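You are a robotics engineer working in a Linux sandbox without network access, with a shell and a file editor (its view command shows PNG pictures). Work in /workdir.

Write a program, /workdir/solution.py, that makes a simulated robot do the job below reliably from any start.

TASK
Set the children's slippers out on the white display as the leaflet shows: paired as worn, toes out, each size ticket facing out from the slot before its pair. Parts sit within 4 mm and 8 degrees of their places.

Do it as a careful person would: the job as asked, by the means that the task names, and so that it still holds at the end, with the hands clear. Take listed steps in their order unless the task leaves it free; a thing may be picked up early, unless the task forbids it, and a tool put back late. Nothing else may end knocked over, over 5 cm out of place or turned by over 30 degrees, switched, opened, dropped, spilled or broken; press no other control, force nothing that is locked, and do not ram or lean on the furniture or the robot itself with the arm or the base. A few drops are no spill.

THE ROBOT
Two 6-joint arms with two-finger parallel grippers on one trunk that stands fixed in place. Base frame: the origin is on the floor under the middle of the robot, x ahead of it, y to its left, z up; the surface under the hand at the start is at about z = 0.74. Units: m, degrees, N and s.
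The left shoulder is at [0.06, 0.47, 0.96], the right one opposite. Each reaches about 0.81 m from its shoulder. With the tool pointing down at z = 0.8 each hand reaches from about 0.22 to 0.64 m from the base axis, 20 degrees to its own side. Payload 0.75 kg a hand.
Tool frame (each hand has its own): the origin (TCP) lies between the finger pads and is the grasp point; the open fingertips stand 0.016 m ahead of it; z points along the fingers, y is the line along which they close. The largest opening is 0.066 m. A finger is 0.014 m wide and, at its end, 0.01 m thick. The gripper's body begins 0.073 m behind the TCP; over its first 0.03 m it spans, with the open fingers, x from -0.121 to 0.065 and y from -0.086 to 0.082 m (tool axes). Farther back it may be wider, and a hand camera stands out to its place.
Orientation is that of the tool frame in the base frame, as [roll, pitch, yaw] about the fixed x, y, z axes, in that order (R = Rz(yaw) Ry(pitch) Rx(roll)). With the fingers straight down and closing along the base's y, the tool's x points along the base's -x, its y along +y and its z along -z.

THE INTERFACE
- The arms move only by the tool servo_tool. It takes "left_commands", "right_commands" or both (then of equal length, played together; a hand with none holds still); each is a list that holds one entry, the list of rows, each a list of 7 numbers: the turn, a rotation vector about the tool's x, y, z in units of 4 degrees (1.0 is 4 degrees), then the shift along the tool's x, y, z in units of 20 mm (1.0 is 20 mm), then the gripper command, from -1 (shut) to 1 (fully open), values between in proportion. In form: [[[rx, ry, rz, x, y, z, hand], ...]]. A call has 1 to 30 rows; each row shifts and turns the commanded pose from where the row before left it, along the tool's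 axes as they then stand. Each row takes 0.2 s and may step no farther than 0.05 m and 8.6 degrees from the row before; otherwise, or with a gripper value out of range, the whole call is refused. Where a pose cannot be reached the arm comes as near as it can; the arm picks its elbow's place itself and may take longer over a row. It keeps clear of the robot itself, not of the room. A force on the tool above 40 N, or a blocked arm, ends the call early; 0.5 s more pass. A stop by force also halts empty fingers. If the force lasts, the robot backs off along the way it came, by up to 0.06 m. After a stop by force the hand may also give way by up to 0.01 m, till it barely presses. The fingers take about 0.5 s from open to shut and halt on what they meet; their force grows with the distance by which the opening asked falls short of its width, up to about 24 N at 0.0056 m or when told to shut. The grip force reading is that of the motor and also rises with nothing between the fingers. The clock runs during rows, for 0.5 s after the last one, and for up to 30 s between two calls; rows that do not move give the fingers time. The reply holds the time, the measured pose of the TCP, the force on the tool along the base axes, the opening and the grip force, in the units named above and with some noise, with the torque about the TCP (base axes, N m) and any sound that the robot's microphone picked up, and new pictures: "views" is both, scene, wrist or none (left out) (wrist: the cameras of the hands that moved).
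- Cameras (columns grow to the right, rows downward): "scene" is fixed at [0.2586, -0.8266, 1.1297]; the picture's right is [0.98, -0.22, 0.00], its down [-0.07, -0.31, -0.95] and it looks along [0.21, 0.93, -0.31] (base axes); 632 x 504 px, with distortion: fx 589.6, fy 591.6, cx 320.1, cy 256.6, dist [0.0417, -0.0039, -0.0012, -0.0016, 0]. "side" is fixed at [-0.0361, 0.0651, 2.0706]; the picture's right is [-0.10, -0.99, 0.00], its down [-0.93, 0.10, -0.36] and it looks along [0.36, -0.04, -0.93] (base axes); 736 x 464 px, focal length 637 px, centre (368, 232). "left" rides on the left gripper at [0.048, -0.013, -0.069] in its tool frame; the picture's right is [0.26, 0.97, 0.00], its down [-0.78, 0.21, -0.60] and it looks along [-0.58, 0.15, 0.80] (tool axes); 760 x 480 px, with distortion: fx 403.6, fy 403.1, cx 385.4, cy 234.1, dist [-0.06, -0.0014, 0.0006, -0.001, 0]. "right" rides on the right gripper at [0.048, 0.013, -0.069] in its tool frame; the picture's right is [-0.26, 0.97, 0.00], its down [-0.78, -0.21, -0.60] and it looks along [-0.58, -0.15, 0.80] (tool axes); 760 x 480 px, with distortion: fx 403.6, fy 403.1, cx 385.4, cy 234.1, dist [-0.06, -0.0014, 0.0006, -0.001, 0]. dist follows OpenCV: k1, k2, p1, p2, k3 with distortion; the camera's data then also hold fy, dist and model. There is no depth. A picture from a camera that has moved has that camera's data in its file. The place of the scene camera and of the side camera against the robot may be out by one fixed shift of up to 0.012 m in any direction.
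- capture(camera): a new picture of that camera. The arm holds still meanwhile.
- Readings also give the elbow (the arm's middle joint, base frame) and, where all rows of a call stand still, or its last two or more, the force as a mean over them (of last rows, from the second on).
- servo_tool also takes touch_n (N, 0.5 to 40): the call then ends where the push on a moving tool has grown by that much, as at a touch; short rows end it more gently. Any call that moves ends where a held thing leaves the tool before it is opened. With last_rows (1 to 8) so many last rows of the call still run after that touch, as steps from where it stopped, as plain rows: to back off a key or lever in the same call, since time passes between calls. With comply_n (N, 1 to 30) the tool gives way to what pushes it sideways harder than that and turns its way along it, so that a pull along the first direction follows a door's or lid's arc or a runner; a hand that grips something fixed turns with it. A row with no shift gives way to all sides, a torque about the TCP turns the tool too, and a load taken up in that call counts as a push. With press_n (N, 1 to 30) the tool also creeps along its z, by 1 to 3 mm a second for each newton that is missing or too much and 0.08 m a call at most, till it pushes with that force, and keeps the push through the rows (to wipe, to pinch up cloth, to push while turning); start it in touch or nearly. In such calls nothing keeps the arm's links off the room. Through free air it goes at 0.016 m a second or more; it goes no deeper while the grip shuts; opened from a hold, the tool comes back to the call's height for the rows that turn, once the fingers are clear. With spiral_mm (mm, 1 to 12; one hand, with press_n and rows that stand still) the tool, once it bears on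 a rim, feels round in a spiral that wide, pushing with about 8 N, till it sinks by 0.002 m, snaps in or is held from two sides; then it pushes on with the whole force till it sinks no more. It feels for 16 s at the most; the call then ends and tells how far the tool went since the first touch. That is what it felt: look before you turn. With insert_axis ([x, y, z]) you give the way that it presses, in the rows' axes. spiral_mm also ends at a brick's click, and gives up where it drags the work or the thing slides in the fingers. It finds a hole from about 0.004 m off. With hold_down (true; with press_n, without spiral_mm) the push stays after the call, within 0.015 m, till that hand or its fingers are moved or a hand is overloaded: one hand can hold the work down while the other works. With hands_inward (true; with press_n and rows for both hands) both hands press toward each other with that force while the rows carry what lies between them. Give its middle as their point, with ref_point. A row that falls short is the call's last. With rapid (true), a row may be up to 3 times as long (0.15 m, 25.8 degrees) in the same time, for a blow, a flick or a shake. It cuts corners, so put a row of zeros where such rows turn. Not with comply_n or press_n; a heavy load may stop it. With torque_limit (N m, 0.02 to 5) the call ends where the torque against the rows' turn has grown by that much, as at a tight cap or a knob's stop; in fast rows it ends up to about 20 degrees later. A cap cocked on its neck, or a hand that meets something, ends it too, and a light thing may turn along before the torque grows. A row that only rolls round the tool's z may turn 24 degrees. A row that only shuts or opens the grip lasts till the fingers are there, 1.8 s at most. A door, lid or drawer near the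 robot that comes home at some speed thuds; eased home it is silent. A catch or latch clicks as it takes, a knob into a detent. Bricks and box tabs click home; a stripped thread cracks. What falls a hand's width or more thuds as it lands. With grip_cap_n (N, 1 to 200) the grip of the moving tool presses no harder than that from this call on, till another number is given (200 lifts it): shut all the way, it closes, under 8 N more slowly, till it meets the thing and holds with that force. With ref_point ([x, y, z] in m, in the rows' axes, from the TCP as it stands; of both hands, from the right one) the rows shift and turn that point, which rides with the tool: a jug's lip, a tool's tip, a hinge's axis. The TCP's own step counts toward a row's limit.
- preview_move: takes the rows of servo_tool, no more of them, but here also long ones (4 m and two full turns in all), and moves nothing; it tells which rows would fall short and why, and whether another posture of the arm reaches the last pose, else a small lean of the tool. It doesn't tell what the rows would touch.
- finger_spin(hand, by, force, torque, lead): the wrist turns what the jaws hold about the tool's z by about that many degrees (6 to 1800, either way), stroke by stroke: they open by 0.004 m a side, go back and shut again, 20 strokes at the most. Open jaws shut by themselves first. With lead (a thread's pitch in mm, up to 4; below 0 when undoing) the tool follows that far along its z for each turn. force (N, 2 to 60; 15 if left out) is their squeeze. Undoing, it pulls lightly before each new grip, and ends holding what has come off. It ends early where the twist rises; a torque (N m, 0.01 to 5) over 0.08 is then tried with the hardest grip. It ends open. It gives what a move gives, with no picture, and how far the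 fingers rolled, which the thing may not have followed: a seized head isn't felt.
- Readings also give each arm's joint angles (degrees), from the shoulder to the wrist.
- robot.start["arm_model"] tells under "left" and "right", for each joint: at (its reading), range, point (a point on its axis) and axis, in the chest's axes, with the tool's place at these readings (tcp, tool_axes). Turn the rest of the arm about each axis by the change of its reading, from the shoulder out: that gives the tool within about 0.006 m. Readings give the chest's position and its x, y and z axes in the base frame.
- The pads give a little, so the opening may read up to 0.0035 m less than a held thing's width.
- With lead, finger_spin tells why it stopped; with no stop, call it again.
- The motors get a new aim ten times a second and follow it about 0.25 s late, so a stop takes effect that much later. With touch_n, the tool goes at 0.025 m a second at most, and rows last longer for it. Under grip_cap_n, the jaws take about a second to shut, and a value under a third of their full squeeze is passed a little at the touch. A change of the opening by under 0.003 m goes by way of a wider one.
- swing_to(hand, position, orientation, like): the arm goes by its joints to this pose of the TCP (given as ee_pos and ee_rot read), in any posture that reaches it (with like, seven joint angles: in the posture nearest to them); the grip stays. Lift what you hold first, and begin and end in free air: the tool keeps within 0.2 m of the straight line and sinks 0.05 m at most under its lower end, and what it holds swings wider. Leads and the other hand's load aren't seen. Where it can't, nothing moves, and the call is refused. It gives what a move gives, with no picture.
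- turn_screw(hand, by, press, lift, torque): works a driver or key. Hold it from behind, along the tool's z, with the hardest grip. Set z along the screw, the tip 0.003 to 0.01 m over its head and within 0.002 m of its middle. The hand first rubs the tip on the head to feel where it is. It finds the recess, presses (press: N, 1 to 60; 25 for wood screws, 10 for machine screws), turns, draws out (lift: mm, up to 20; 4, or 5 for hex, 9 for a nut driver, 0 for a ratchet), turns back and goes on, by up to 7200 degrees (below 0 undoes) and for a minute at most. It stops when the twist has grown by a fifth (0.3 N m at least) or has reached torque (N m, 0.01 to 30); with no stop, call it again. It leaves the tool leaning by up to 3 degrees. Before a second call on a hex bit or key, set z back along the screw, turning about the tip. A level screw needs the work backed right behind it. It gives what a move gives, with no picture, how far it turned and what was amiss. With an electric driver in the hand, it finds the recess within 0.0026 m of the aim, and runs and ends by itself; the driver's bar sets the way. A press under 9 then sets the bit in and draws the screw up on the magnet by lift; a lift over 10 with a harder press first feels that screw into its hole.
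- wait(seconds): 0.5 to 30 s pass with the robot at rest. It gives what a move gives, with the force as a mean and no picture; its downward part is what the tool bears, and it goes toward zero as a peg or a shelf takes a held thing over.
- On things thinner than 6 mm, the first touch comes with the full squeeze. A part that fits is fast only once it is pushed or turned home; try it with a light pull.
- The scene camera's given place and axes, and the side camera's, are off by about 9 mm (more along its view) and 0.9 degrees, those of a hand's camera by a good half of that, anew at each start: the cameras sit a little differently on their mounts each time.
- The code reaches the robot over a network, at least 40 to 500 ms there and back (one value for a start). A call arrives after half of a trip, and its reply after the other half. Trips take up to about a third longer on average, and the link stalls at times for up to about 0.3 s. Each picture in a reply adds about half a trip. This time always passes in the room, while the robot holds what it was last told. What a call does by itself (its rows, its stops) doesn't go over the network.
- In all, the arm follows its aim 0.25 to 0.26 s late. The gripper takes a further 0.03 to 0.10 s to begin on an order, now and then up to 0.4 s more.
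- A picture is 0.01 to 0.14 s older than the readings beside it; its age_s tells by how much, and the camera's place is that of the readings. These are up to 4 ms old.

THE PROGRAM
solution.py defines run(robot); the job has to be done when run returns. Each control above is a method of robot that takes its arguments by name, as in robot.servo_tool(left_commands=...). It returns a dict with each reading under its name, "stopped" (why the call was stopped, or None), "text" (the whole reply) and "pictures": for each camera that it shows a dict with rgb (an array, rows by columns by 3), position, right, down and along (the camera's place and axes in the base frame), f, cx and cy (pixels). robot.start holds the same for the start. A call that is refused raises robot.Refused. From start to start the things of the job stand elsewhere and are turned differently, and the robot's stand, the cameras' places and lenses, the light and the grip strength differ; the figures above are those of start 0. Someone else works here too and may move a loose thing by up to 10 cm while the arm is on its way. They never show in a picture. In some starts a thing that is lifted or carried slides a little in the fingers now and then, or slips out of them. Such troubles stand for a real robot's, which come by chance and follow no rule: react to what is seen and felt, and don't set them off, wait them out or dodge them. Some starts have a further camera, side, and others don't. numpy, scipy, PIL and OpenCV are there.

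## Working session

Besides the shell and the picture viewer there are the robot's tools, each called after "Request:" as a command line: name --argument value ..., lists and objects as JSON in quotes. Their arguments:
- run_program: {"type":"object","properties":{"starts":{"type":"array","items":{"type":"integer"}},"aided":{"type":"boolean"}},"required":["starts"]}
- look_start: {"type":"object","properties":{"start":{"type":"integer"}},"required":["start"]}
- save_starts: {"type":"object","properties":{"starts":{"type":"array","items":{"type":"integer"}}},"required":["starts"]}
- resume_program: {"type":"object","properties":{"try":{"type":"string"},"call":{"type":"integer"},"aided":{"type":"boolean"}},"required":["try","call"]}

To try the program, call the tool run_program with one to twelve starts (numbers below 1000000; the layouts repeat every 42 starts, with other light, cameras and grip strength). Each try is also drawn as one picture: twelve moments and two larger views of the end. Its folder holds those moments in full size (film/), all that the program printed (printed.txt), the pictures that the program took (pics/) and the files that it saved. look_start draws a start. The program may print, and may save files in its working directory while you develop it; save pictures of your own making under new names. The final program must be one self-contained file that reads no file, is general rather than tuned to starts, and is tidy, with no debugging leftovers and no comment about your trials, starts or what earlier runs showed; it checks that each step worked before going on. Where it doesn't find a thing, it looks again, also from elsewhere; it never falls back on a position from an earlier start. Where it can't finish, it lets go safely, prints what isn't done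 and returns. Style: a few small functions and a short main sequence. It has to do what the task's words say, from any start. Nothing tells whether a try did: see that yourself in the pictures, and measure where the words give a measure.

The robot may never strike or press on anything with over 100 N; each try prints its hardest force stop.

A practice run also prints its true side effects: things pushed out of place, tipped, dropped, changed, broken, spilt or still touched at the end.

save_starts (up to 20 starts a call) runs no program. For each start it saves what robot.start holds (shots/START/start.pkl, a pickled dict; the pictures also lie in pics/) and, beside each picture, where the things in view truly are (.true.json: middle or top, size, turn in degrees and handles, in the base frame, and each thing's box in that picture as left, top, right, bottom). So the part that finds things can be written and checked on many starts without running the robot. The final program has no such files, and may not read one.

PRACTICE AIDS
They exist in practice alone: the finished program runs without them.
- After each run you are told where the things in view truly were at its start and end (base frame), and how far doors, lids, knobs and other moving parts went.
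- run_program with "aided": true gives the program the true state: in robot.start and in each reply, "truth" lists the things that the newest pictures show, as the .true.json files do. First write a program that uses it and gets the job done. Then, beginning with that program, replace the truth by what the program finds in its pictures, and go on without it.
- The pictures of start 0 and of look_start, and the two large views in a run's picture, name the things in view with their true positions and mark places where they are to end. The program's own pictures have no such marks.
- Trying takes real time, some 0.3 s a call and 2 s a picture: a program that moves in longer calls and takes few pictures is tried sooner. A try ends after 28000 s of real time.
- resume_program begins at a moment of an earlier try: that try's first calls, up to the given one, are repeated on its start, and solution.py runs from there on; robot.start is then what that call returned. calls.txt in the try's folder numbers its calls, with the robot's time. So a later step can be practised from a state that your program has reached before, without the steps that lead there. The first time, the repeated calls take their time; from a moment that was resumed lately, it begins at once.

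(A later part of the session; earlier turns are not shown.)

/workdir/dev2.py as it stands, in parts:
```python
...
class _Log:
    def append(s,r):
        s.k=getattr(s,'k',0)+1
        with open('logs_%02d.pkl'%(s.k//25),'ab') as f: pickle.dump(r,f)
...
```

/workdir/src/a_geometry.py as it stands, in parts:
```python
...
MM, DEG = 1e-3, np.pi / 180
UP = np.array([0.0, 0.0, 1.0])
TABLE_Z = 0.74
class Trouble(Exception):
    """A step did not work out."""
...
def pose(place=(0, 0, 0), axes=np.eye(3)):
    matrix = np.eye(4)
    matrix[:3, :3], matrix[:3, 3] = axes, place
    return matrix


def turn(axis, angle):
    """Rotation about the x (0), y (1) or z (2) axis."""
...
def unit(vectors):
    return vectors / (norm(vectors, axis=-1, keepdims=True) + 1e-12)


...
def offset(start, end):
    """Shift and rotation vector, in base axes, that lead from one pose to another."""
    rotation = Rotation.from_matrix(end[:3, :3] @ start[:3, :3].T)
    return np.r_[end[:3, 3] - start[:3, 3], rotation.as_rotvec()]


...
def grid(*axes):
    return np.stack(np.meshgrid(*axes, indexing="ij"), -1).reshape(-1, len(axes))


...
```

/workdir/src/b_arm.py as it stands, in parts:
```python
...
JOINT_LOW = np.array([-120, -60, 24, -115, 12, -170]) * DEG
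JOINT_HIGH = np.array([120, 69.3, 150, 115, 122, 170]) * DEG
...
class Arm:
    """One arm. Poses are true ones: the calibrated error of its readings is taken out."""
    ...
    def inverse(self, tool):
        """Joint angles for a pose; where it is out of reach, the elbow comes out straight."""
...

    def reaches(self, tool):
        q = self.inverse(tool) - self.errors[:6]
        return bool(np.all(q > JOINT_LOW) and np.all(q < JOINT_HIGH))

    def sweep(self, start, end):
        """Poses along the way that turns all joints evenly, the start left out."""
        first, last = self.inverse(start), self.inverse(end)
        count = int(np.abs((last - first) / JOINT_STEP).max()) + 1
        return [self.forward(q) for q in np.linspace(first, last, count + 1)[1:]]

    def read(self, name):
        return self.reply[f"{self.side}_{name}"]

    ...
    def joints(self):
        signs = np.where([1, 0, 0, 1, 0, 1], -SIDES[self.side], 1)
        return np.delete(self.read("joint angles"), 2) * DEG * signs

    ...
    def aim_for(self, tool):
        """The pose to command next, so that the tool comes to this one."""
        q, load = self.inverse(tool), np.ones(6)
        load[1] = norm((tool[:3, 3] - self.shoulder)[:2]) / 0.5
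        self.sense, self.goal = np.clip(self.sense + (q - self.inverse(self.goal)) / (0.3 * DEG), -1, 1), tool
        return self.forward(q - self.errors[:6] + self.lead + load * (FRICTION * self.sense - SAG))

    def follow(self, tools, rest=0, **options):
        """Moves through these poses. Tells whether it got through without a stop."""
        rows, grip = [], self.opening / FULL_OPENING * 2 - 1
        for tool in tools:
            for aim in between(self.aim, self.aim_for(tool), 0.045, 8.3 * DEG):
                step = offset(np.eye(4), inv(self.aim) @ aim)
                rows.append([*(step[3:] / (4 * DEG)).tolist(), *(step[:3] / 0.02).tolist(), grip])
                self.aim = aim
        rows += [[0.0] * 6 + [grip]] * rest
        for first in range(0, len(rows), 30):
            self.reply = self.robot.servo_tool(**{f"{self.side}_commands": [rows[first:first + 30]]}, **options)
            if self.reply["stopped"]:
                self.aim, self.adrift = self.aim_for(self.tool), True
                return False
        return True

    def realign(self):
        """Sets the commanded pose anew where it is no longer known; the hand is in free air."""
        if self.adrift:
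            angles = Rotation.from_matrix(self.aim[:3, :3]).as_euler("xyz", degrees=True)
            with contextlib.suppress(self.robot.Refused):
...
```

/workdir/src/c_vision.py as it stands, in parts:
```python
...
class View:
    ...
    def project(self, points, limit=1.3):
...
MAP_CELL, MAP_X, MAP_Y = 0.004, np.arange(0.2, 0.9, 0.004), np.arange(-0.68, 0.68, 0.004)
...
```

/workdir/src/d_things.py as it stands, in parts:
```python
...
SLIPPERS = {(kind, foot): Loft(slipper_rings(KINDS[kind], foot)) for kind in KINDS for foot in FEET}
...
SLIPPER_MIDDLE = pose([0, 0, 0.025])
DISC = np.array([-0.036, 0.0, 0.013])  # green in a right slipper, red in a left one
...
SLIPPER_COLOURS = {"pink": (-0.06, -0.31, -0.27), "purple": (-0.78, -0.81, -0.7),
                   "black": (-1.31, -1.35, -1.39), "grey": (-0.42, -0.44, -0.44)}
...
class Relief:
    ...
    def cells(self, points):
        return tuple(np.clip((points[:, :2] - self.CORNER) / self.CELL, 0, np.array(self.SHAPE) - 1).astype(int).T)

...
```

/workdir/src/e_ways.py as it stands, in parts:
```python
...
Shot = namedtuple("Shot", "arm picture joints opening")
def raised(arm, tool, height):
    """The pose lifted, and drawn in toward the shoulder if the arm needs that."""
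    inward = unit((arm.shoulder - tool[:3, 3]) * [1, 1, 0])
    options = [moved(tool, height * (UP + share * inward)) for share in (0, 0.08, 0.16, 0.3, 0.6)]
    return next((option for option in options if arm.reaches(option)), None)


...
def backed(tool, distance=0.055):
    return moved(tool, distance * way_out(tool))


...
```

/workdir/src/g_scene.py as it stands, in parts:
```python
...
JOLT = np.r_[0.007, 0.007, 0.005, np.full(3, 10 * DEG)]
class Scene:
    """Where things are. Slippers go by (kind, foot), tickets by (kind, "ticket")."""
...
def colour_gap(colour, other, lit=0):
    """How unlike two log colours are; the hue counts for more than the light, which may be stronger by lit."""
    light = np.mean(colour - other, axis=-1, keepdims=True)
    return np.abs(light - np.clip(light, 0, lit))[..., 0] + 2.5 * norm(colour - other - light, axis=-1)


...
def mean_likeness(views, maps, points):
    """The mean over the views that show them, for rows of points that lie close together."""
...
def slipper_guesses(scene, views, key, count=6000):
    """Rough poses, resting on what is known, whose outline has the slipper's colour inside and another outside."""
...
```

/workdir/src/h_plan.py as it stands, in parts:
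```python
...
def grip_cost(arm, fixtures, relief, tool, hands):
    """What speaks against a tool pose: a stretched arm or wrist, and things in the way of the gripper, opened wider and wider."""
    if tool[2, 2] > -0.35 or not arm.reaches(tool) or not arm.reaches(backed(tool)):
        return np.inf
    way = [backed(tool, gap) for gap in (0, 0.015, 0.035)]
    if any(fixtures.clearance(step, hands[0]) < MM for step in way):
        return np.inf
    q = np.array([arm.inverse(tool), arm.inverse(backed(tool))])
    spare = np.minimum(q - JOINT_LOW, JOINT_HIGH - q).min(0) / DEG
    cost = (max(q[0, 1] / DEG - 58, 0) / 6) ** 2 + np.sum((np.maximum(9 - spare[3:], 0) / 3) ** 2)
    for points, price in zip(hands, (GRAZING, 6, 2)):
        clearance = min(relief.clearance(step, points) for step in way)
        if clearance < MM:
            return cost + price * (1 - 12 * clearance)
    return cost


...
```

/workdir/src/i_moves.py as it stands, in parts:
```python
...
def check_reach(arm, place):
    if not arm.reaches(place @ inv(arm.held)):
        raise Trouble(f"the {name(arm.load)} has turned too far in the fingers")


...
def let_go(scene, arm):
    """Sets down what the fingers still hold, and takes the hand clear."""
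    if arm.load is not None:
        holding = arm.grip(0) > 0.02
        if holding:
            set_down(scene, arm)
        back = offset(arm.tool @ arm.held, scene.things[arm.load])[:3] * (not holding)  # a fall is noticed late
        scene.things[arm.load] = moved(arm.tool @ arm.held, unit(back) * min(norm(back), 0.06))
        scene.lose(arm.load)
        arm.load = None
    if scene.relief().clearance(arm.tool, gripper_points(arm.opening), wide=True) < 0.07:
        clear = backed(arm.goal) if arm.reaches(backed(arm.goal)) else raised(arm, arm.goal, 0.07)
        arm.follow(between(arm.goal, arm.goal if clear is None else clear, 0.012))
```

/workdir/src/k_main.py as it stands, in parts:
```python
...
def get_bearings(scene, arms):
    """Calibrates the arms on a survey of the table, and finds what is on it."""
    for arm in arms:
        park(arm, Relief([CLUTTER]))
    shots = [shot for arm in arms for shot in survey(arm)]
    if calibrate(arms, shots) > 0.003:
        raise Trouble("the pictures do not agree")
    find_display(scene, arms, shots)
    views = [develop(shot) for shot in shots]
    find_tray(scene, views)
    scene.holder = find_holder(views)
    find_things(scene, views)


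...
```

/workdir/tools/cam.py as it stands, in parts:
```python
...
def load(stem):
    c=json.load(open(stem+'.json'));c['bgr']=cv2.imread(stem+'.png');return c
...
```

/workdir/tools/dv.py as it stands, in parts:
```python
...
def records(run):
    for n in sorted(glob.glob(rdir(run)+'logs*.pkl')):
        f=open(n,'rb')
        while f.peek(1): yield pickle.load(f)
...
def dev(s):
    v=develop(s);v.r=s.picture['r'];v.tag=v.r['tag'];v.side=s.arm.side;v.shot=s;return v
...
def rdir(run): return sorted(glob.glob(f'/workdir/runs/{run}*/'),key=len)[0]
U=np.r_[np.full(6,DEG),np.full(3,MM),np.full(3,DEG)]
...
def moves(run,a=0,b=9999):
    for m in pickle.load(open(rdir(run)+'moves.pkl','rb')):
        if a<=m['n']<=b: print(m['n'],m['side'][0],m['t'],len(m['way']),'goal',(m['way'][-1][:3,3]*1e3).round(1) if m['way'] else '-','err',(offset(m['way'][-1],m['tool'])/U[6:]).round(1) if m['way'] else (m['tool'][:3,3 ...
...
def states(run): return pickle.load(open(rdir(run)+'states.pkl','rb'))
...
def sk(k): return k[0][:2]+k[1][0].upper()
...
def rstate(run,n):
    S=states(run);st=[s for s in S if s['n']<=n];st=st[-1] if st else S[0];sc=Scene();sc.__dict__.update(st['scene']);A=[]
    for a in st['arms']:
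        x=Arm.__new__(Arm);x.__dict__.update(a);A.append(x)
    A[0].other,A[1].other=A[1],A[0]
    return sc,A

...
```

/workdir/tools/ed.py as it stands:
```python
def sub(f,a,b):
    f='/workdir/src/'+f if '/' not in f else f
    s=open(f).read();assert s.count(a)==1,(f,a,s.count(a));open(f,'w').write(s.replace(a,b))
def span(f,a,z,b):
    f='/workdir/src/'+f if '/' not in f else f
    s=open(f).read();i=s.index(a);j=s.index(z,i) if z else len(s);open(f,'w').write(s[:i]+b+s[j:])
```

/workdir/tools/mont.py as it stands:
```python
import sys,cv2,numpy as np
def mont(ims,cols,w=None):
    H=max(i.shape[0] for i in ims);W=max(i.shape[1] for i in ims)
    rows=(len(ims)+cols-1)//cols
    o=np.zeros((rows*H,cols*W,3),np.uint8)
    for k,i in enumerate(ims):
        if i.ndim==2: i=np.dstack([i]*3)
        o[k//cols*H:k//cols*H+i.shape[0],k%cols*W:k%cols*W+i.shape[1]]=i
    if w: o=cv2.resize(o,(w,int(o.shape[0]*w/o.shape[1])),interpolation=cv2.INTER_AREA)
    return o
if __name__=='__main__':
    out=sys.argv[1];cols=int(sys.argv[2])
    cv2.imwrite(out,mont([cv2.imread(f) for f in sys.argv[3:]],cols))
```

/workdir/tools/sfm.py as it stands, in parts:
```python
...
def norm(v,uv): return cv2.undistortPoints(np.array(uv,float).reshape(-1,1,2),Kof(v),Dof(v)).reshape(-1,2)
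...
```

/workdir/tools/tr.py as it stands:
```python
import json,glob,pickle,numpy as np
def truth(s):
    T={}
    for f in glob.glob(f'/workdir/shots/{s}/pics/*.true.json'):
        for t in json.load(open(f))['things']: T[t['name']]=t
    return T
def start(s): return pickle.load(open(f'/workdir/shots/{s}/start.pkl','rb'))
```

View /workdir/v/s30a.png

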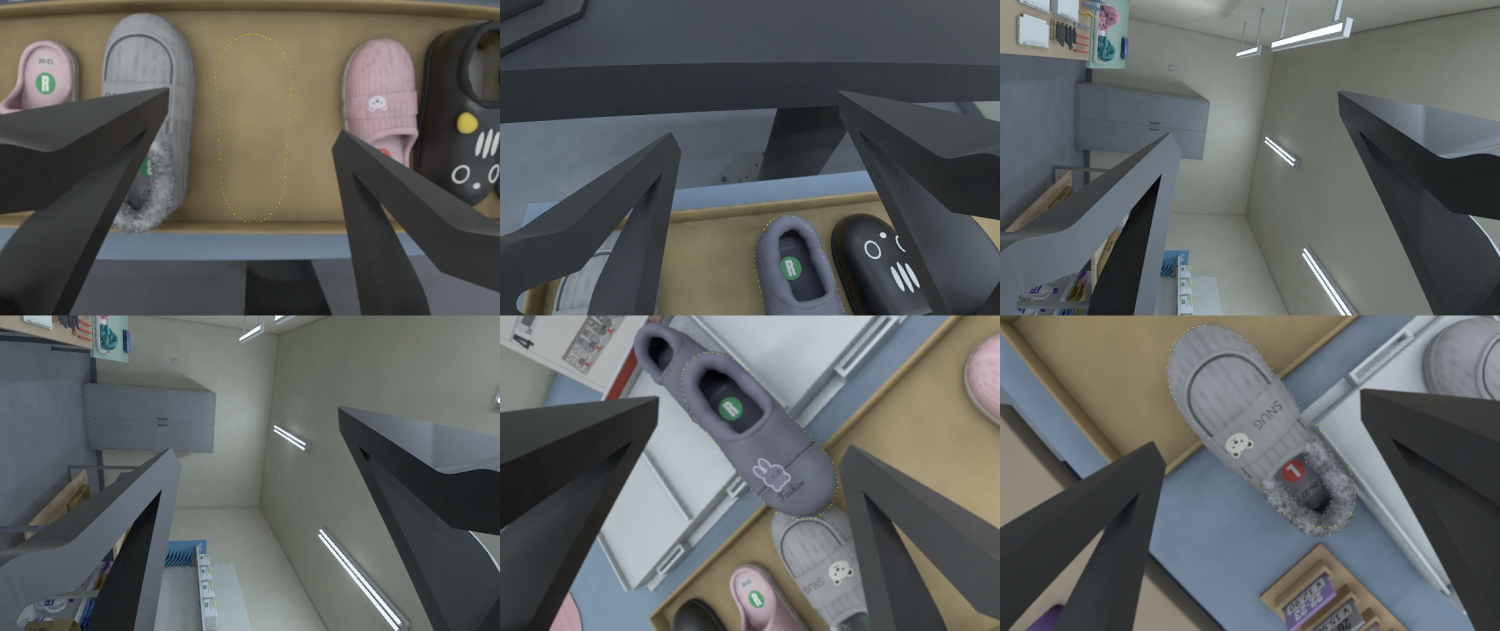

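View /workdir/runs/030_start26/film.png

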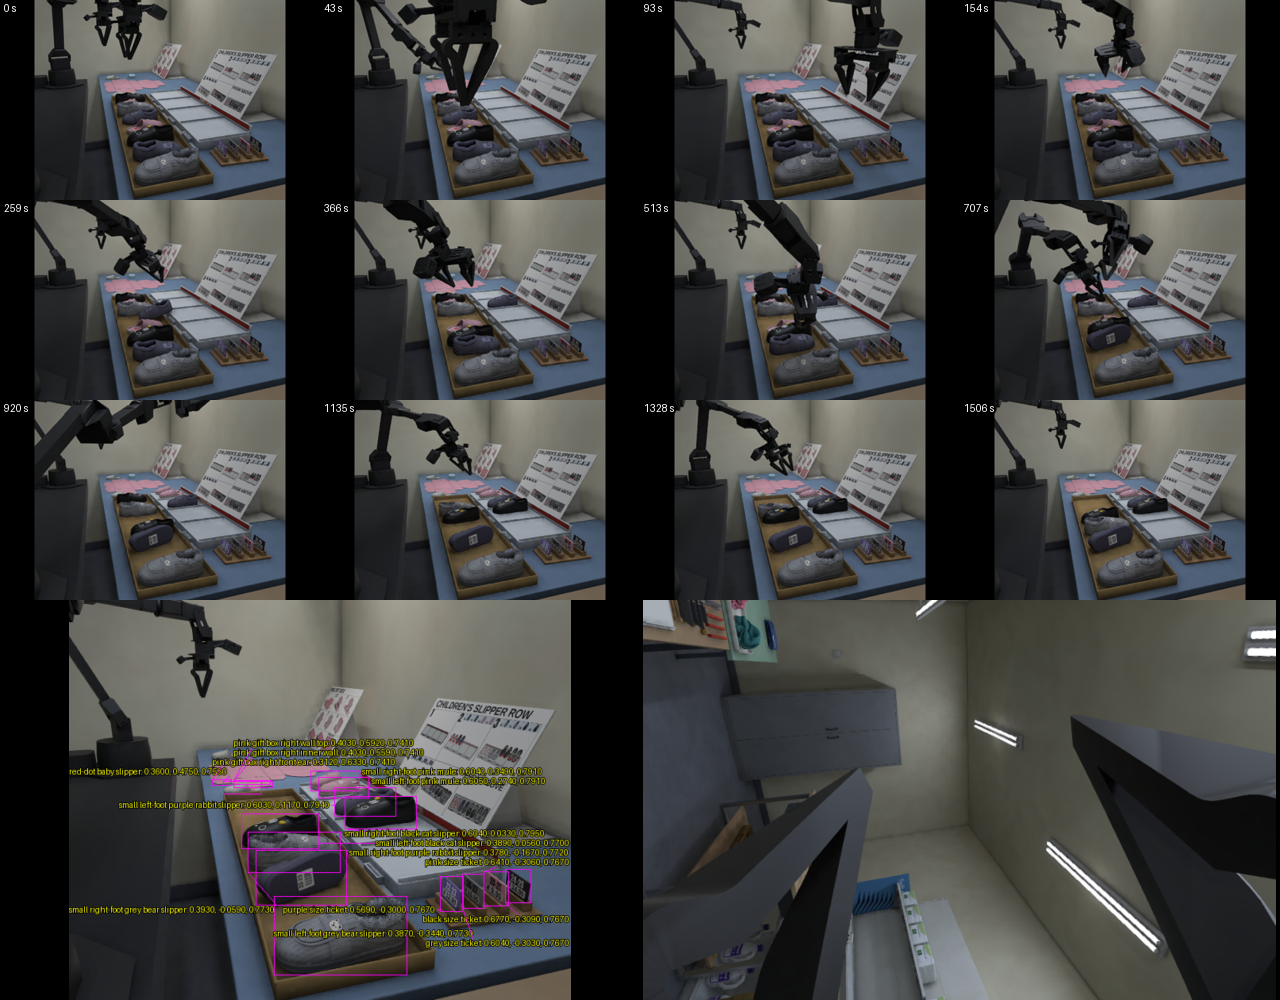

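```bash
cd /workdir; python3 - <<'E'
exec(open('/workdir/tools/dv.py').read())
sc,A=rstate('030_start26',204);a=A[1]
for m in pickle.load(open(rdir('030_start26')+'moves.pkl','rb')):
    if 203<=m['n']<=258 and m['side']=='right':
        print(m['n'],len(m['way']),(m['q']/DEG).round(0),(a.inverse(m['aim'])/DEG).round(0),'err',(offset(m['way'][-1],m['tool'])/U[6:]).round(0) if m['way'] else '',m['width'],(m['stopped'] or '')[:40])
print([(j['range']) for j in start(26)['arm_model']['right']['joints']] if 'joints' in start(26)['arm_model']['right'] else start(26)['arm_model']['right'])
E
```

```text
203 0 [32. 36. 74. 14. 94. 18.] [32. 35. 74. 14. 94. 18.] err  0.0663 
206 22 [ 22.  17. 122.  47.  37. 167.] [ 22.  16. 122.  47.  37. 168.] err [ 0.  1. -1. -0. -0.  0.] 0.0663 
207 2 [ 24.  21. 121.  50.  34. 165.] [ 24.  20. 121.  50.  34. 165.] err [ 1.  0.  0. -0. -0.  0.] 0.0663 
208 2 [ 25.  24. 121.  53.  32. 162.] [ 25.  23. 120.  53.  32. 163.] err [-0. -1. -0. -0. -0.  0.] 0.0663 
209 2 [ 26.  26. 120.  56.  31. 161.] [ 26.  26. 119.  56.  31. 161.] err [-0.  0. -0. -0. -0.  0.] 0.0663 
210 0 [ 26.  26. 120.  56.  31. 160.] [ 26.  26. 119.  56.  31. 161.] err  0.0579 
211 24 [ 26.  16. 119.  43.  39. 176.] [  53.   45.   69.   24.   42. -141.] err [  -5. -266.   23.    0.    0.   -1.] 0.0579 
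212 2 [ 26.  17. 119.  46.  37. 172.] [  53.   47.   69.   26.   40. -142.] err [  -1. -263.   35.    1.   -2.   -1.] 0.0579 
213 2 [ 28.  20. 120.  47.  34. 167.] [  54.   50.   68.   25.   40. -145.] err [ -12. -259.   24.   -1.   -2.    3.] 0.0579 
214 1 [ 30.  22. 121.  47.  32. 164.] [  55.   52.   67.   24.   41. -147.] err [ -25. -254.   16.   -2.   -3.    7.] 0.0579 
215 1 [ 30.  22. 121.  48.  32. 163.] [  56.   52.   67.   24.   40. -147.] err [ -24. -252.   15.   -2.   -3.    6.] 0.0579 
216 1 [ 30.  22. 121.  50.  31. 162.] [  56.   52.   67.   25.   39. -147.] err [ -22. -249.   16.   -1.   -3.    6.] 0.0579 
217 1 [ 30.  22. 121.  51.  31. 162.] [  56.   52.   67.   25.   38. -147.] err [ -21. -248.   17.   -1.   -4.    5.] 0.0579 
218 1 [ 30.  22. 121.  53.  31. 160.] [  56.   52.   67.   25.   37. -147.] err [ -19. -246.   18.   -0.   -4.    5.] 0.0579 
219 1 [ 30.  22. 121.  54.  30. 159.] [  56.   52.   67.   25.   36. -147.] err [ -17. -244.   19.    0.   -5.    5.] 0.0579 
220 1 [ 30.  22. 121.  57.  29. 157.] [  56.   52.   67.   26.   35. -147.] err [ -15. -241.   20.    1.   -6.    4.] 0.0579 
221 1 [ 30.  26. 122.  64.  27. 150.] [  56.   55.   66.   27.   33. -149.] err [ -13. -240.   24.    2.   -5.    3.] 0.0579 
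222 0 [ 30.  26. 122.  64.  27. 150.] [  56.   55.   66.   27.   33. -149.] err  0.0659 
223 5 [ 26.  16. 123.  51.  34. 160.] [  54.   44.   75.   27.   35. -151.] err [ -11. -238.   30.    2.   -6.    5.] 0.066 
225 23 [ 19.  10. 120.  41.  45. 176.] [-17. -25. 120.  -2.  84. -16.] err [ 114.  283. -147.   -2.  -48.  169.] 0.066 
232 20 [ 19.   8. 123.  42.  45. 176.] [51. 33. 66. 26. 67. 98.] err [  28. -276.  -68.   -7.   57. -115.] 0.066 
233 0 [ 19.   8. 123.  42.  45. 176.] [51. 33. 66. 26. 67. 98.] err  0.066 
235 20 [ 17.  -9. 129.  34.  58. 175.] [-17. -25. 120.  -2.  84. -16.] err [  33.  249.  -86.   -2.   46. -170.] 0.066 
247 24 [ 17.  -9. 130.  34.  58. 175.] [ 32.  -6. 137.  37.  13. 150.] err [-61. -45.  26.   7.  41. -14.] 0.066 
248 0 [ 17.  -9. 130.  34.  58. 175.] [ 32.  -6. 137.  37.  13. 150.] err  0.066 
250 8 [ 25.  -7. 123.  38.  64. 108.] [ 43.  -6. 132.  18.  19. 101.] err [-33. -42.  57.   8.  41. -14.] 0.066 
251 0 [ 25.  -7. 123.  38.  64. 108.] [ 43.  -6. 132.  18.  19. 101.] err  0.066 
253 14 [ 23.  40.  85.  36. 115.  12.] [35. 37. 71. 11. 97. 12.] err [-65. -49.  20.   7.  41. -14.] 0.066 
254 0 [ 23.  40.  85.  36. 115.  12.] [35. 37. 71. 11. 97. 12.] err  0.066 
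256 10 [  8.  11. 110.  44.  98.  78.] [ 24.   2. 113.  30.  65.  66.] err [-27. -52.  36.   7.  41. -14.] 0.066 
257 0 [  8.  11. 110.  44.  98.  78.] [ 24.   2. 113.  30.  65.  66.] err  0.066 
{'at': [51.71, 14.88, 0.0, 74.91, 0.03, 91.15, 51.45], 'range': [[-175.0, 175.0], [-104.0, 70.0], [0.0, 0.0], [2.0, 178.0], [-175.0, 175.0], [-105.0, 126.0], [-175.0, 175.0]], 'point': [[0.06, -0.47, -0.048], [0.06, -0.47, 0.0], [0.06, -0.47, 0.0], [0.1434, -0.3644, 0.2747], [0.2673, -0.2074, 0.2754], [0.3293, -0.1289, 0.2758], [0.3282, -0.1302, 0.171]], 'axis': [[0.0, 0.0, 1.0], [-0.7849, 0.6196, 0.0], [0.0, 0.0, 0.0], [-0.7849, 0.6196, 0.0], [0.6196, 0.7849, 0.0037], [-0.7849, 0.6196, 0.0005], [-0.0106, -0.0125, -0.9999]], 'slides': [False, False, False, False, False, False, False], 'tcp': [0.3272, -0.1314, 0.0761], 'tool_axes': [[-0.9999, -0.0038, 0.0098], [-0.0039, 0.9999, -0.0125], [-0.0098, -0.0125, -0.9999]]}
```

```bash
cd /workdir; python3 - <<'E'
import sys;sys.path.insert(0,'tools')
from ed import *
span('b_arm.py','    def reaches(self','    def sweep','''    def reaches(self, tool, start=None):
        """Whether the arm can take this pose, and come to it straight from another without a joint going round."""
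        q = self.inverse(tool) - self.errors[:6]
        return bool(np.all(q > JOINT_LOW) and np.all(q < JOINT_HIGH) and (start is None or np.abs(q - self.inverse(start)).max() < 2))

''')
sub('b_arm.py','''                self.aim, self.adrift = self.aim_for(self.tool), True
                return False
        return True
''','''                self.aim, self.adrift = self.aim_for(self.tool), True
                return False
        if norm(offset(self.goal, self.tool) * [1, 1, 1, 0.15, 0.15, 0.15]) > 0.04:
            self.aim, self.adrift = self.aim_for(self.tool), True
            self.realign()
            raise Trouble(f"the {self.side} arm has not followed")
        return True
''')
sub('e_ways.py','if arm.reaches(option)), None)','if arm.reaches(option, tool)), None)')
sub('h_plan.py','not arm.reaches(backed(tool)):','not arm.reaches(backed(tool), tool):')
sub('i_moves.py','if arm.reaches(backed(arm.goal)) else','if arm.reaches(backed(arm.goal), arm.goal) else')
sub('i_moves.py','''    if not arm.reaches(place @ inv(arm.held)):''','''    if not arm.reaches(place @ inv(arm.held), arm.goal):''')
sub('k_main.py','''            for arm in arms:
                let_go(scene, arm)''','''            for arm in arms:
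                with contextlib.suppress(Trouble):
                    let_go(scene, arm)''')
E
cat > tools/dropdata.py <<'E'
exec(open('/workdir/tools/dv.py').read())
os.makedirs('/workdir/bench',exist_ok=True)
for d in sorted(sum((glob.glob(f'/workdir/runs/{r}*/') for r in sys.argv[1:]),[])):
    run=d.split('/')[-2];L=[l.split() for l in open(d+'notes.txt')];R=[r for r in records(run) if r['tag']!='start'];ST=states(run)
    for n,key,t,f in pickle.load(open(d+'found.pkl','rb')):
        i=max(j for j,w in enumerate(L) if w[2]=='look_for' and int(w[0])<n);n0=int(L[i][0])
        if 'left the tool' not in ' '.join(L[i-1]) and 'practice' not in L[i-1] or (run=='030_start26' and n>204): continue
        st=[s for s in ST if s['n']<=n0][-1];rs=[{k:v for k,v in r.items() if k!='truth'} for r in R if n0<r['n']<=n]
        pickle.dump((st,rs,key,t,f),open(f'/workdir/bench/{run[4:]}_{n}.pkl','wb'))
E
cat >> tools/dv.py <<'E'
def bench(f):
    st,rs,key,t,fr=pickle.load(open(f,'rb'));sc=Scene();sc.__dict__.update(st['scene']);A={};V=[]
    for a in st['arms']:
        x=Arm.__new__(Arm);x.__dict__.update(a);A[x.side]=x
    for r in rs:
        a=A[next(iter(r['pictures']))];a.reply=r;V.append(dev(Shot(a,dict(r['pictures'][a.side],r=r),a.joints(),a.read('grip_width'))))
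    return sc,list(A.values()),V,key,t,fr
def gap(a,b): e=offset(a@SLIPPER_MIDDLE,b@SLIPPER_MIDDLE);return norm(e[:3])*1e3,norm(e[3:])/DEG
E
python3 tools/dropdata.py 030; ls bench | wc -l
python3 - <<'E'
import pickle,glob,numpy as np
from scipy.spatial.transform import Rotation as R
mx=[]
for d in glob.glob('/workdir/runs/029_*/moves.pkl'):
    for m in pickle.load(open(d,'rb')):
        if m['way'] and not m['stopped']:
            a,b=m['way'][-1],m['tool'];mx.append(np.linalg.norm(np.r_[a[:3,3]-b[:3,3],.15*R.from_matrix(a[:3,:3]@b[:3,:3].T).as_rotvec()]))
print(np.sort(mx)[-8:],len(mx))
E
cat > /tmp/b1.py <<'E'
exec(open('/workdir/tools/dv.py').read())
if len(sys.argv)>2: exec(open(sys.argv[2]).read())
o=[];t0=time.time();F=sorted(glob.glob('/workdir/bench/*.pkl'))[int(sys.argv[1])::2]
for f in F:
    sc,A,V,key,t,fr=bench(f);G=slipper_guesses(sc,V[:4],key)
    E=[min(gap(x,fr)[0]/10+gap(x,fr)[1]/20 for x in (g,g@pose(axes=turn(2,np.pi)))) for g in G]
    if min(E[:4])>1.6: o.append('%s%s t%d %.1f'%(f.split('start')[1][:-4],sk(key),t['tilt'],min(E[:4])))
print(len(o),'of',len(F),'%.1fs'%((time.time()-t0)/len(F)),o)
E
cat > /tmp/par.sh <<'E'
s=$1;shift;OMP_NUM_THREADS=1 python3 $s 0 "$@" > /tmp/o1.txt 2>&1 & OMP_NUM_THREADS=1 python3 $s 1 "$@" > /tmp/o2.txt 2>&1; wait; cat /tmp/o1.txt /tmp/o2.txt
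E
bash /tmp/par.sh /tmp/b1.py
```

```text
54
[0.01007693 0.01039227 0.0105887  0.01071444 0.01384779 0.01445355
 0.01686809 0.01704488] 2840
10 of 27 2.2s ['13_468blR t0 2.5', '13_569blL t13 5.2', '13_782grL t14 1.7', '19_586blL t24 6.9', '2_488blR t0 3.3', '2_648grL t12 2.7', '2_790grL t60 3.6', '33_534grR t0 6.0', '8_186puL t19 4.1', '8_330piL t35 17.0']
9 of 27 2.2s ['13_439blR t0 2.9', '13_534blL t0 2.4', '19_117puL t14 4.0', '19_406piR t45 5.1', '19_517blR t0 5.3', '19_624blL t25 7.0', '2_366piR t36 3.2', '2_457blR t0 5.3', '33_197puR t41 3.6']
```

```bash
cd /workdir; cat > /tmp/n1.py <<'E'
import os
P=dict(dark=.8,lit=1.0,tol=.4,soft=.0,disc=.15,count=6000,keep=16,brood=90,nms=1,floor=.1,con=.35);P.update(eval('dict(%s)'%os.environ.get('P','')))
def colour_maps(views, darkest, lit, tol=.25):
    gaps = [colour_gap(view.shade, np.float32(darkest), lit) for view in views]
    return [cv2.GaussianBlur(np.exp(-(gap / tol) ** 2), (0, 0), 1.5) * view.free for view, gap in zip(views, gaps)]
def disc_mask(view,foot):
    red, green, blue = np.moveaxis(view.shade, 2, 0)
    mask = green - np.maximum(red, blue) > 0.13 if foot == "right" else 2 * np.minimum(red - green, 1) - np.abs(green - blue) > 0.85
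    return cv2.morphologyEx(mask.astype(np.uint8) & view.free, cv2.MORPH_CLOSE, np.ones((7, 7)))
def breed(rate, middles, turns, brood, chance):
    for jolt in (1, 0.8, 0.65, 0.5, 0.35, 0.25, 0):
        axes=turns.as_matrix().transpose(0, 2, 1);scores=rate(middles, axes, jolt);marks=np.c_[middles/.025,axes.reshape(-1,9)*1.2*P['nms']];best=[]
        for _ in range(P['keep']):
            best.append(scores.argmax());scores=np.where(norm(marks-marks[best[-1]],axis=1)<1,-np.inf,scores)
        parents = np.repeat(best, brood)
        steps = chance.normal(size=(len(parents), 6)) * jolt * JOLT * (np.arange(len(parents)) % brood > 0)[:, None]
        middles, turns = middles[parents] + steps[:, :3], Rotation.from_rotvec(steps[:, 3:]) * turns[parents]
    return [pose(middles[i * brood], turns[i * brood].as_matrix()) for i in range(5)]
def likely_spots(scene, views, maps, height, count, chance):
    relief, spots = scene.relief(), grid(MAP_X, MAP_Y, [0])
    spots[:, 2] = relief.tight[relief.cells(spots)]
    odds = mean_likeness(views, maps, spots.reshape(len(MAP_X), -1, 3) + height * UP)
    odds = cv2.blur(odds, (int(height / MAP_CELL),) * 2).ravel() ** 2
    odds = odds * np.where(spots[:, 2] > TABLE_Z + 0.04, P['floor'], 1) * (spots[:, 0] < scene.display[0, 3] + 0.2)*(spots[:,0]>.28) + 1e-9
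    return chance.choice(spots, count, p=odds / odds.sum()) + chance.normal(size=(count, 3)) * [0.008, 0.008, 0]
def slipper_guesses(scene, views, key):
    count=P['count']
    chance, relief = np.random.default_rng(len(views)), scene.relief()
    maps = colour_maps(views, np.subtract(SLIPPER_COLOURS[key[0]], P['dark']), P['lit'],P['tol'])
    marks=[cv2.GaussianBlur(disc_mask(v,key[1]).astype(np.float32),(0,0),10) for v in views]
    layers = [np.dstack([cv2.blur(view.shade, (5, 5)), likeness, view.free]) for view, likeness in zip(views, maps)]
    skin = chance.choice(np.dstack([SLIPPERS[key].points - SLIPPER_MIDDLE[:3, 3], SLIPPERS[key].normals]).reshape(-1, 6), 240)
    def rate(middles, axes, jolt):
        points, normals = skin[:, :3] @ axes, skin[:, 3:] @ axes
        placed = (points + middles[:, None]).reshape(-1, 3)
        middles[:, 2] += (relief.tight[relief.cells(placed)] - placed[:, 2]).reshape(len(axes), -1).max(1) - 0.002
        total = seen = 0
        for view, layer in zip(views, layers):
            edge = np.argsort(np.abs(normals @ unit(view.eye - middles)[..., None]), axis=1)[:, :40]
            at, out = np.take_along_axis(points, edge, 1) + middles[:, None], np.take_along_axis(normals, edge, 1)
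            inner, outer = (cv2.remap(layer, view.project(at + side * (0.002 + 0.006 * jolt) * out), None, cv2.INTER_NEAREST) for side in (-1, 1))
            contrast = np.minimum(norm(inner[..., :3] - outer[..., :3], axis=2) / P['con'], 1)
            total, seen = total + (inner[..., 3] * outer[..., 4] * contrast*(1-P['soft']*outer[...,3])).sum(1), seen + (inner * outer)[..., 4].sum(1)
        return total / (seen + 20)+P['disc']*mean_likeness(views,marks,middles[:,None]+(DISC-SLIPPER_MIDDLE[:3,3])[None]@axes)[:,0]*2
    angles = chance.normal(size=(count, 3)) * np.c_[np.full(count, 9), np.full(count, 0.25), chance.choice((0.2, 1.2), count)]
    middles = breed(rate, likely_spots(scene, views, maps, 0.035, count, chance), Rotation.from_euler("ZYX", angles), P['brood'], chance)
    return [middle @ inv(SLIPPER_MIDDLE) for middle in middles]
E
for p in "" "soft=.5,disc=.3" "soft=.5,disc=.3,floor=.4,count=12000"; do echo "P $p"; P=$p bash /tmp/par.sh /tmp/b1.py /tmp/n1.py; done
```

```text
P 
2 of 27 1.4s ['13_782grL t14 1.7', '19_446piR t0 1.7']
1 of 27 1.4s ['19_406piR t45 2.2']
P soft=.5,disc=.3
2 of 27 1.3s ['13_782grL t14 3.8', '2_648grL t12 16.4']
0 of 27 1.3s []
P soft=.5,disc=.3,floor=.4,count=12000
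4 of 27 2.2s ['13_782grL t14 3.3', '2_648grL t12 16.9', '2_790grL t60 14.9', '8_186puL t19 23.6']
4 of 27 2.2s ['19_406piR t45 2.1', '2_366piR t36 1.9', '2_680grL t86 2.5', '8_547grL t15 25.7']
```

```bash
cd /workdir; ls; wc -l src/*.py; cat /tmp/n1.py; cat /tmp/par.sh; cat /tmp/b1.py
```

```text
T007.npy
bench
dev0.py
dev1.py
dev2.py
disp.npy
disp17.pkl
drops.json
err0.pkl
gauge_1.pkl
gauge_24.pkl
hull.pkl
leaf.npy
leaf.pkl
lib0.py
lib1.py
mk.sh
pics
runs
sc17.pkl
shape.pkl
shape2.pkl
shots
solution.py
src
src_bak1
src_bak2
src_bak3
src_bak4
src_bak5
start0
tmp.txt
tools
tour_things.pkl
v
x1.py
x2.py
x3.py
x4.py
   79 src/a_geometry.py
  173 src/b_arm.py
  208 src/c_vision.py
  140 src/d_things.py
  110 src/e_ways.py
   69 src/f_survey.py
  450 src/g_scene.py
  126 src/h_plan.py
  171 src/i_moves.py
  102 src/k_main.py
 1628 total
import os
P=dict(dark=.8,lit=1.0,tol=.4,soft=.0,disc=.15,count=6000,keep=16,brood=90,nms=1,floor=.1,con=.35);P.update(eval('dict(%s)'%os.environ.get('P','')))
def colour_maps(views, darkest, lit, tol=.25):
    gaps = [colour_gap(view.shade, np.float32(darkest), lit) for view in views]
    return [cv2.GaussianBlur(np.exp(-(gap / tol) ** 2), (0, 0), 1.5) * view.free for view, gap in zip(views, gaps)]
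def disc_mask(view,foot):
    red, green, blue = np.moveaxis(view.shade, 2, 0)
    mask = green - np.maximum(red, blue) > 0.13 if foot == "right" else 2 * np.minimum(red - green, 1) - np.abs(green - blue) > 0.85
    return cv2.morphologyEx(mask.astype(np.uint8) & view.free, cv2.MORPH_CLOSE, np.ones((7, 7)))
def breed(rate, middles, turns, brood, chance):
    for jolt in (1, 0.8, 0.65, 0.5, 0.35, 0.25, 0):
        axes=turns.as_matrix().transpose(0, 2, 1);scores=rate(middles, axes, jolt);marks=np.c_[middles/.025,axes.reshape(-1,9)*1.2*P['nms']];best=[]
        for _ in range(P['keep']):
            best.append(scores.argmax());scores=np.where(norm(marks-marks[best[-1]],axis=1)<1,-np.inf,scores)
        parents = np.repeat(best, brood)
        steps = chance.normal(size=(len(parents), 6)) * jolt * JOLT * (np.arange(len(parents)) % brood > 0)[:, None]
        middles, turns = middles[parents] + steps[:, :3], Rotation.from_rotvec(steps[:, 3:]) * turns[parents]
    return [pose(middles[i * brood], turns[i * brood].as_matrix()) for i in range(5)]
def likely_spots(scene, views, maps, height, count, chance):
    relief, spots = scene.relief(), grid(MAP_X, MAP_Y, [0])
    spots[:, 2] = relief.tight[relief.cells(spots)]
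    odds = mean_likeness(views, maps, spots.reshape(len(MAP_X), -1, 3) + height * UP)
    odds = cv2.blur(odds, (int(height / MAP_CELL),) * 2).ravel() ** 2
    odds = odds * np.where(spots[:, 2] > TABLE_Z + 0.04, P['floor'], 1) * (spots[:, 0] < scene.display[0, 3] + 0.2)*(spots[:,0]>.28) + 1e-9
    return chance.choice(spots, count, p=odds / odds.sum()) + chance.normal(size=(count, 3)) * [0.008, 0.008, 0]
def slipper_guesses(scene, views, key):
    count=P['count']
    chance, relief = np.random.default_rng(len(views)), scene.relief()
    maps = colour_maps(views, np.subtract(SLIPPER_COLOURS[key[0]], P['dark']), P['lit'],P['tol'])
    marks=[cv2.GaussianBlur(disc_mask(v,key[1]).astype(np.float32),(0,0),10) for v in views]
    layers = [np.dstack([cv2.blur(view.shade, (5, 5)), likeness, view.free]) for view, likeness in zip(views, maps)]
    skin = chance.choice(np.dstack([SLIPPERS[key].points - SLIPPER_MIDDLE[:3, 3], SLIPPERS[key].normals]).reshape(-1, 6), 240)
    def rate(middles, axes, jolt):
        points, normals = skin[:, :3] @ axes, skin[:, 3:] @ axes
        placed = (points + middles[:, None]).reshape(-1, 3)
        middles[:, 2] += (relief.tight[relief.cells(placed)] - placed[:, 2]).reshape(len(axes), -1).max(1) - 0.002
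        total = seen = 0
        for view, layer in zip(views, layers):
            edge = np.argsort(np.abs(normals @ unit(view.eye - middles)[..., None]), axis=1)[:, :40]
            at, out = np.take_along_axis(points, edge, 1) + middles[:, None], np.take_along_axis(normals, edge, 1)
            inner, outer = (cv2.remap(layer, view.project(at + side * (0.002 + 0.006 * jolt) * out), None, cv2.INTER_NEAREST) for side in (-1, 1))
            contrast = np.minimum(norm(inner[..., :3] - outer[..., :3], axis=2) / P['con'], 1)
            total, seen = total + (inner[..., 3] * outer[..., 4] * contrast*(1-P['soft']*outer[...,3])).sum(1), seen + (inner * outer)[..., 4].sum(1)
        return total / (seen + 20)+P['disc']*mean_likeness(views,marks,middles[:,None]+(DISC-SLIPPER_MIDDLE[:3,3])[None]@axes)[:,0]*2
    angles = chance.normal(size=(count, 3)) * np.c_[np.full(count, 9), np.full(count, 0.25), chance.choice((0.2, 1.2), count)]
    middles = breed(rate, likely_spots(scene, views, maps, 0.035, count, chance), Rotation.from_euler("ZYX", angles), P['brood'], chance)
    return [middle @ inv(SLIPPER_MIDDLE) for middle in middles]
s=$1;shift;OMP_NUM_THREADS=1 python3 $s 0 "$@" > /tmp/o1.txt 2>&1 & OMP_NUM_THREADS=1 python3 $s 1 "$@" > /tmp/o2.txt 2>&1; wait; cat /tmp/o1.txt /tmp/o2.txt
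exec(open('/workdir/tools/dv.py').read())
if len(sys.argv)>2: exec(open(sys.argv[2]).read())
o=[];t0=time.time();F=sorted(glob.glob('/workdir/bench/*.pkl'))[int(sys.argv[1])::2]
for f in F:
    sc,A,V,key,t,fr=bench(f);G=slipper_guesses(sc,V[:4],key)
    E=[min(gap(x,fr)[0]/10+gap(x,fr)[1]/20 for x in (g,g@pose(axes=turn(2,np.pi)))) for g in G]
    if min(E[:4])>1.6: o.append('%s%s t%d %.1f'%(f.split('start')[1][:-4],sk(key),t['tilt'],min(E[:4])))
print(len(o),'of',len(F),'%.1fs'%((time.time()-t0)/len(F)),o)
```

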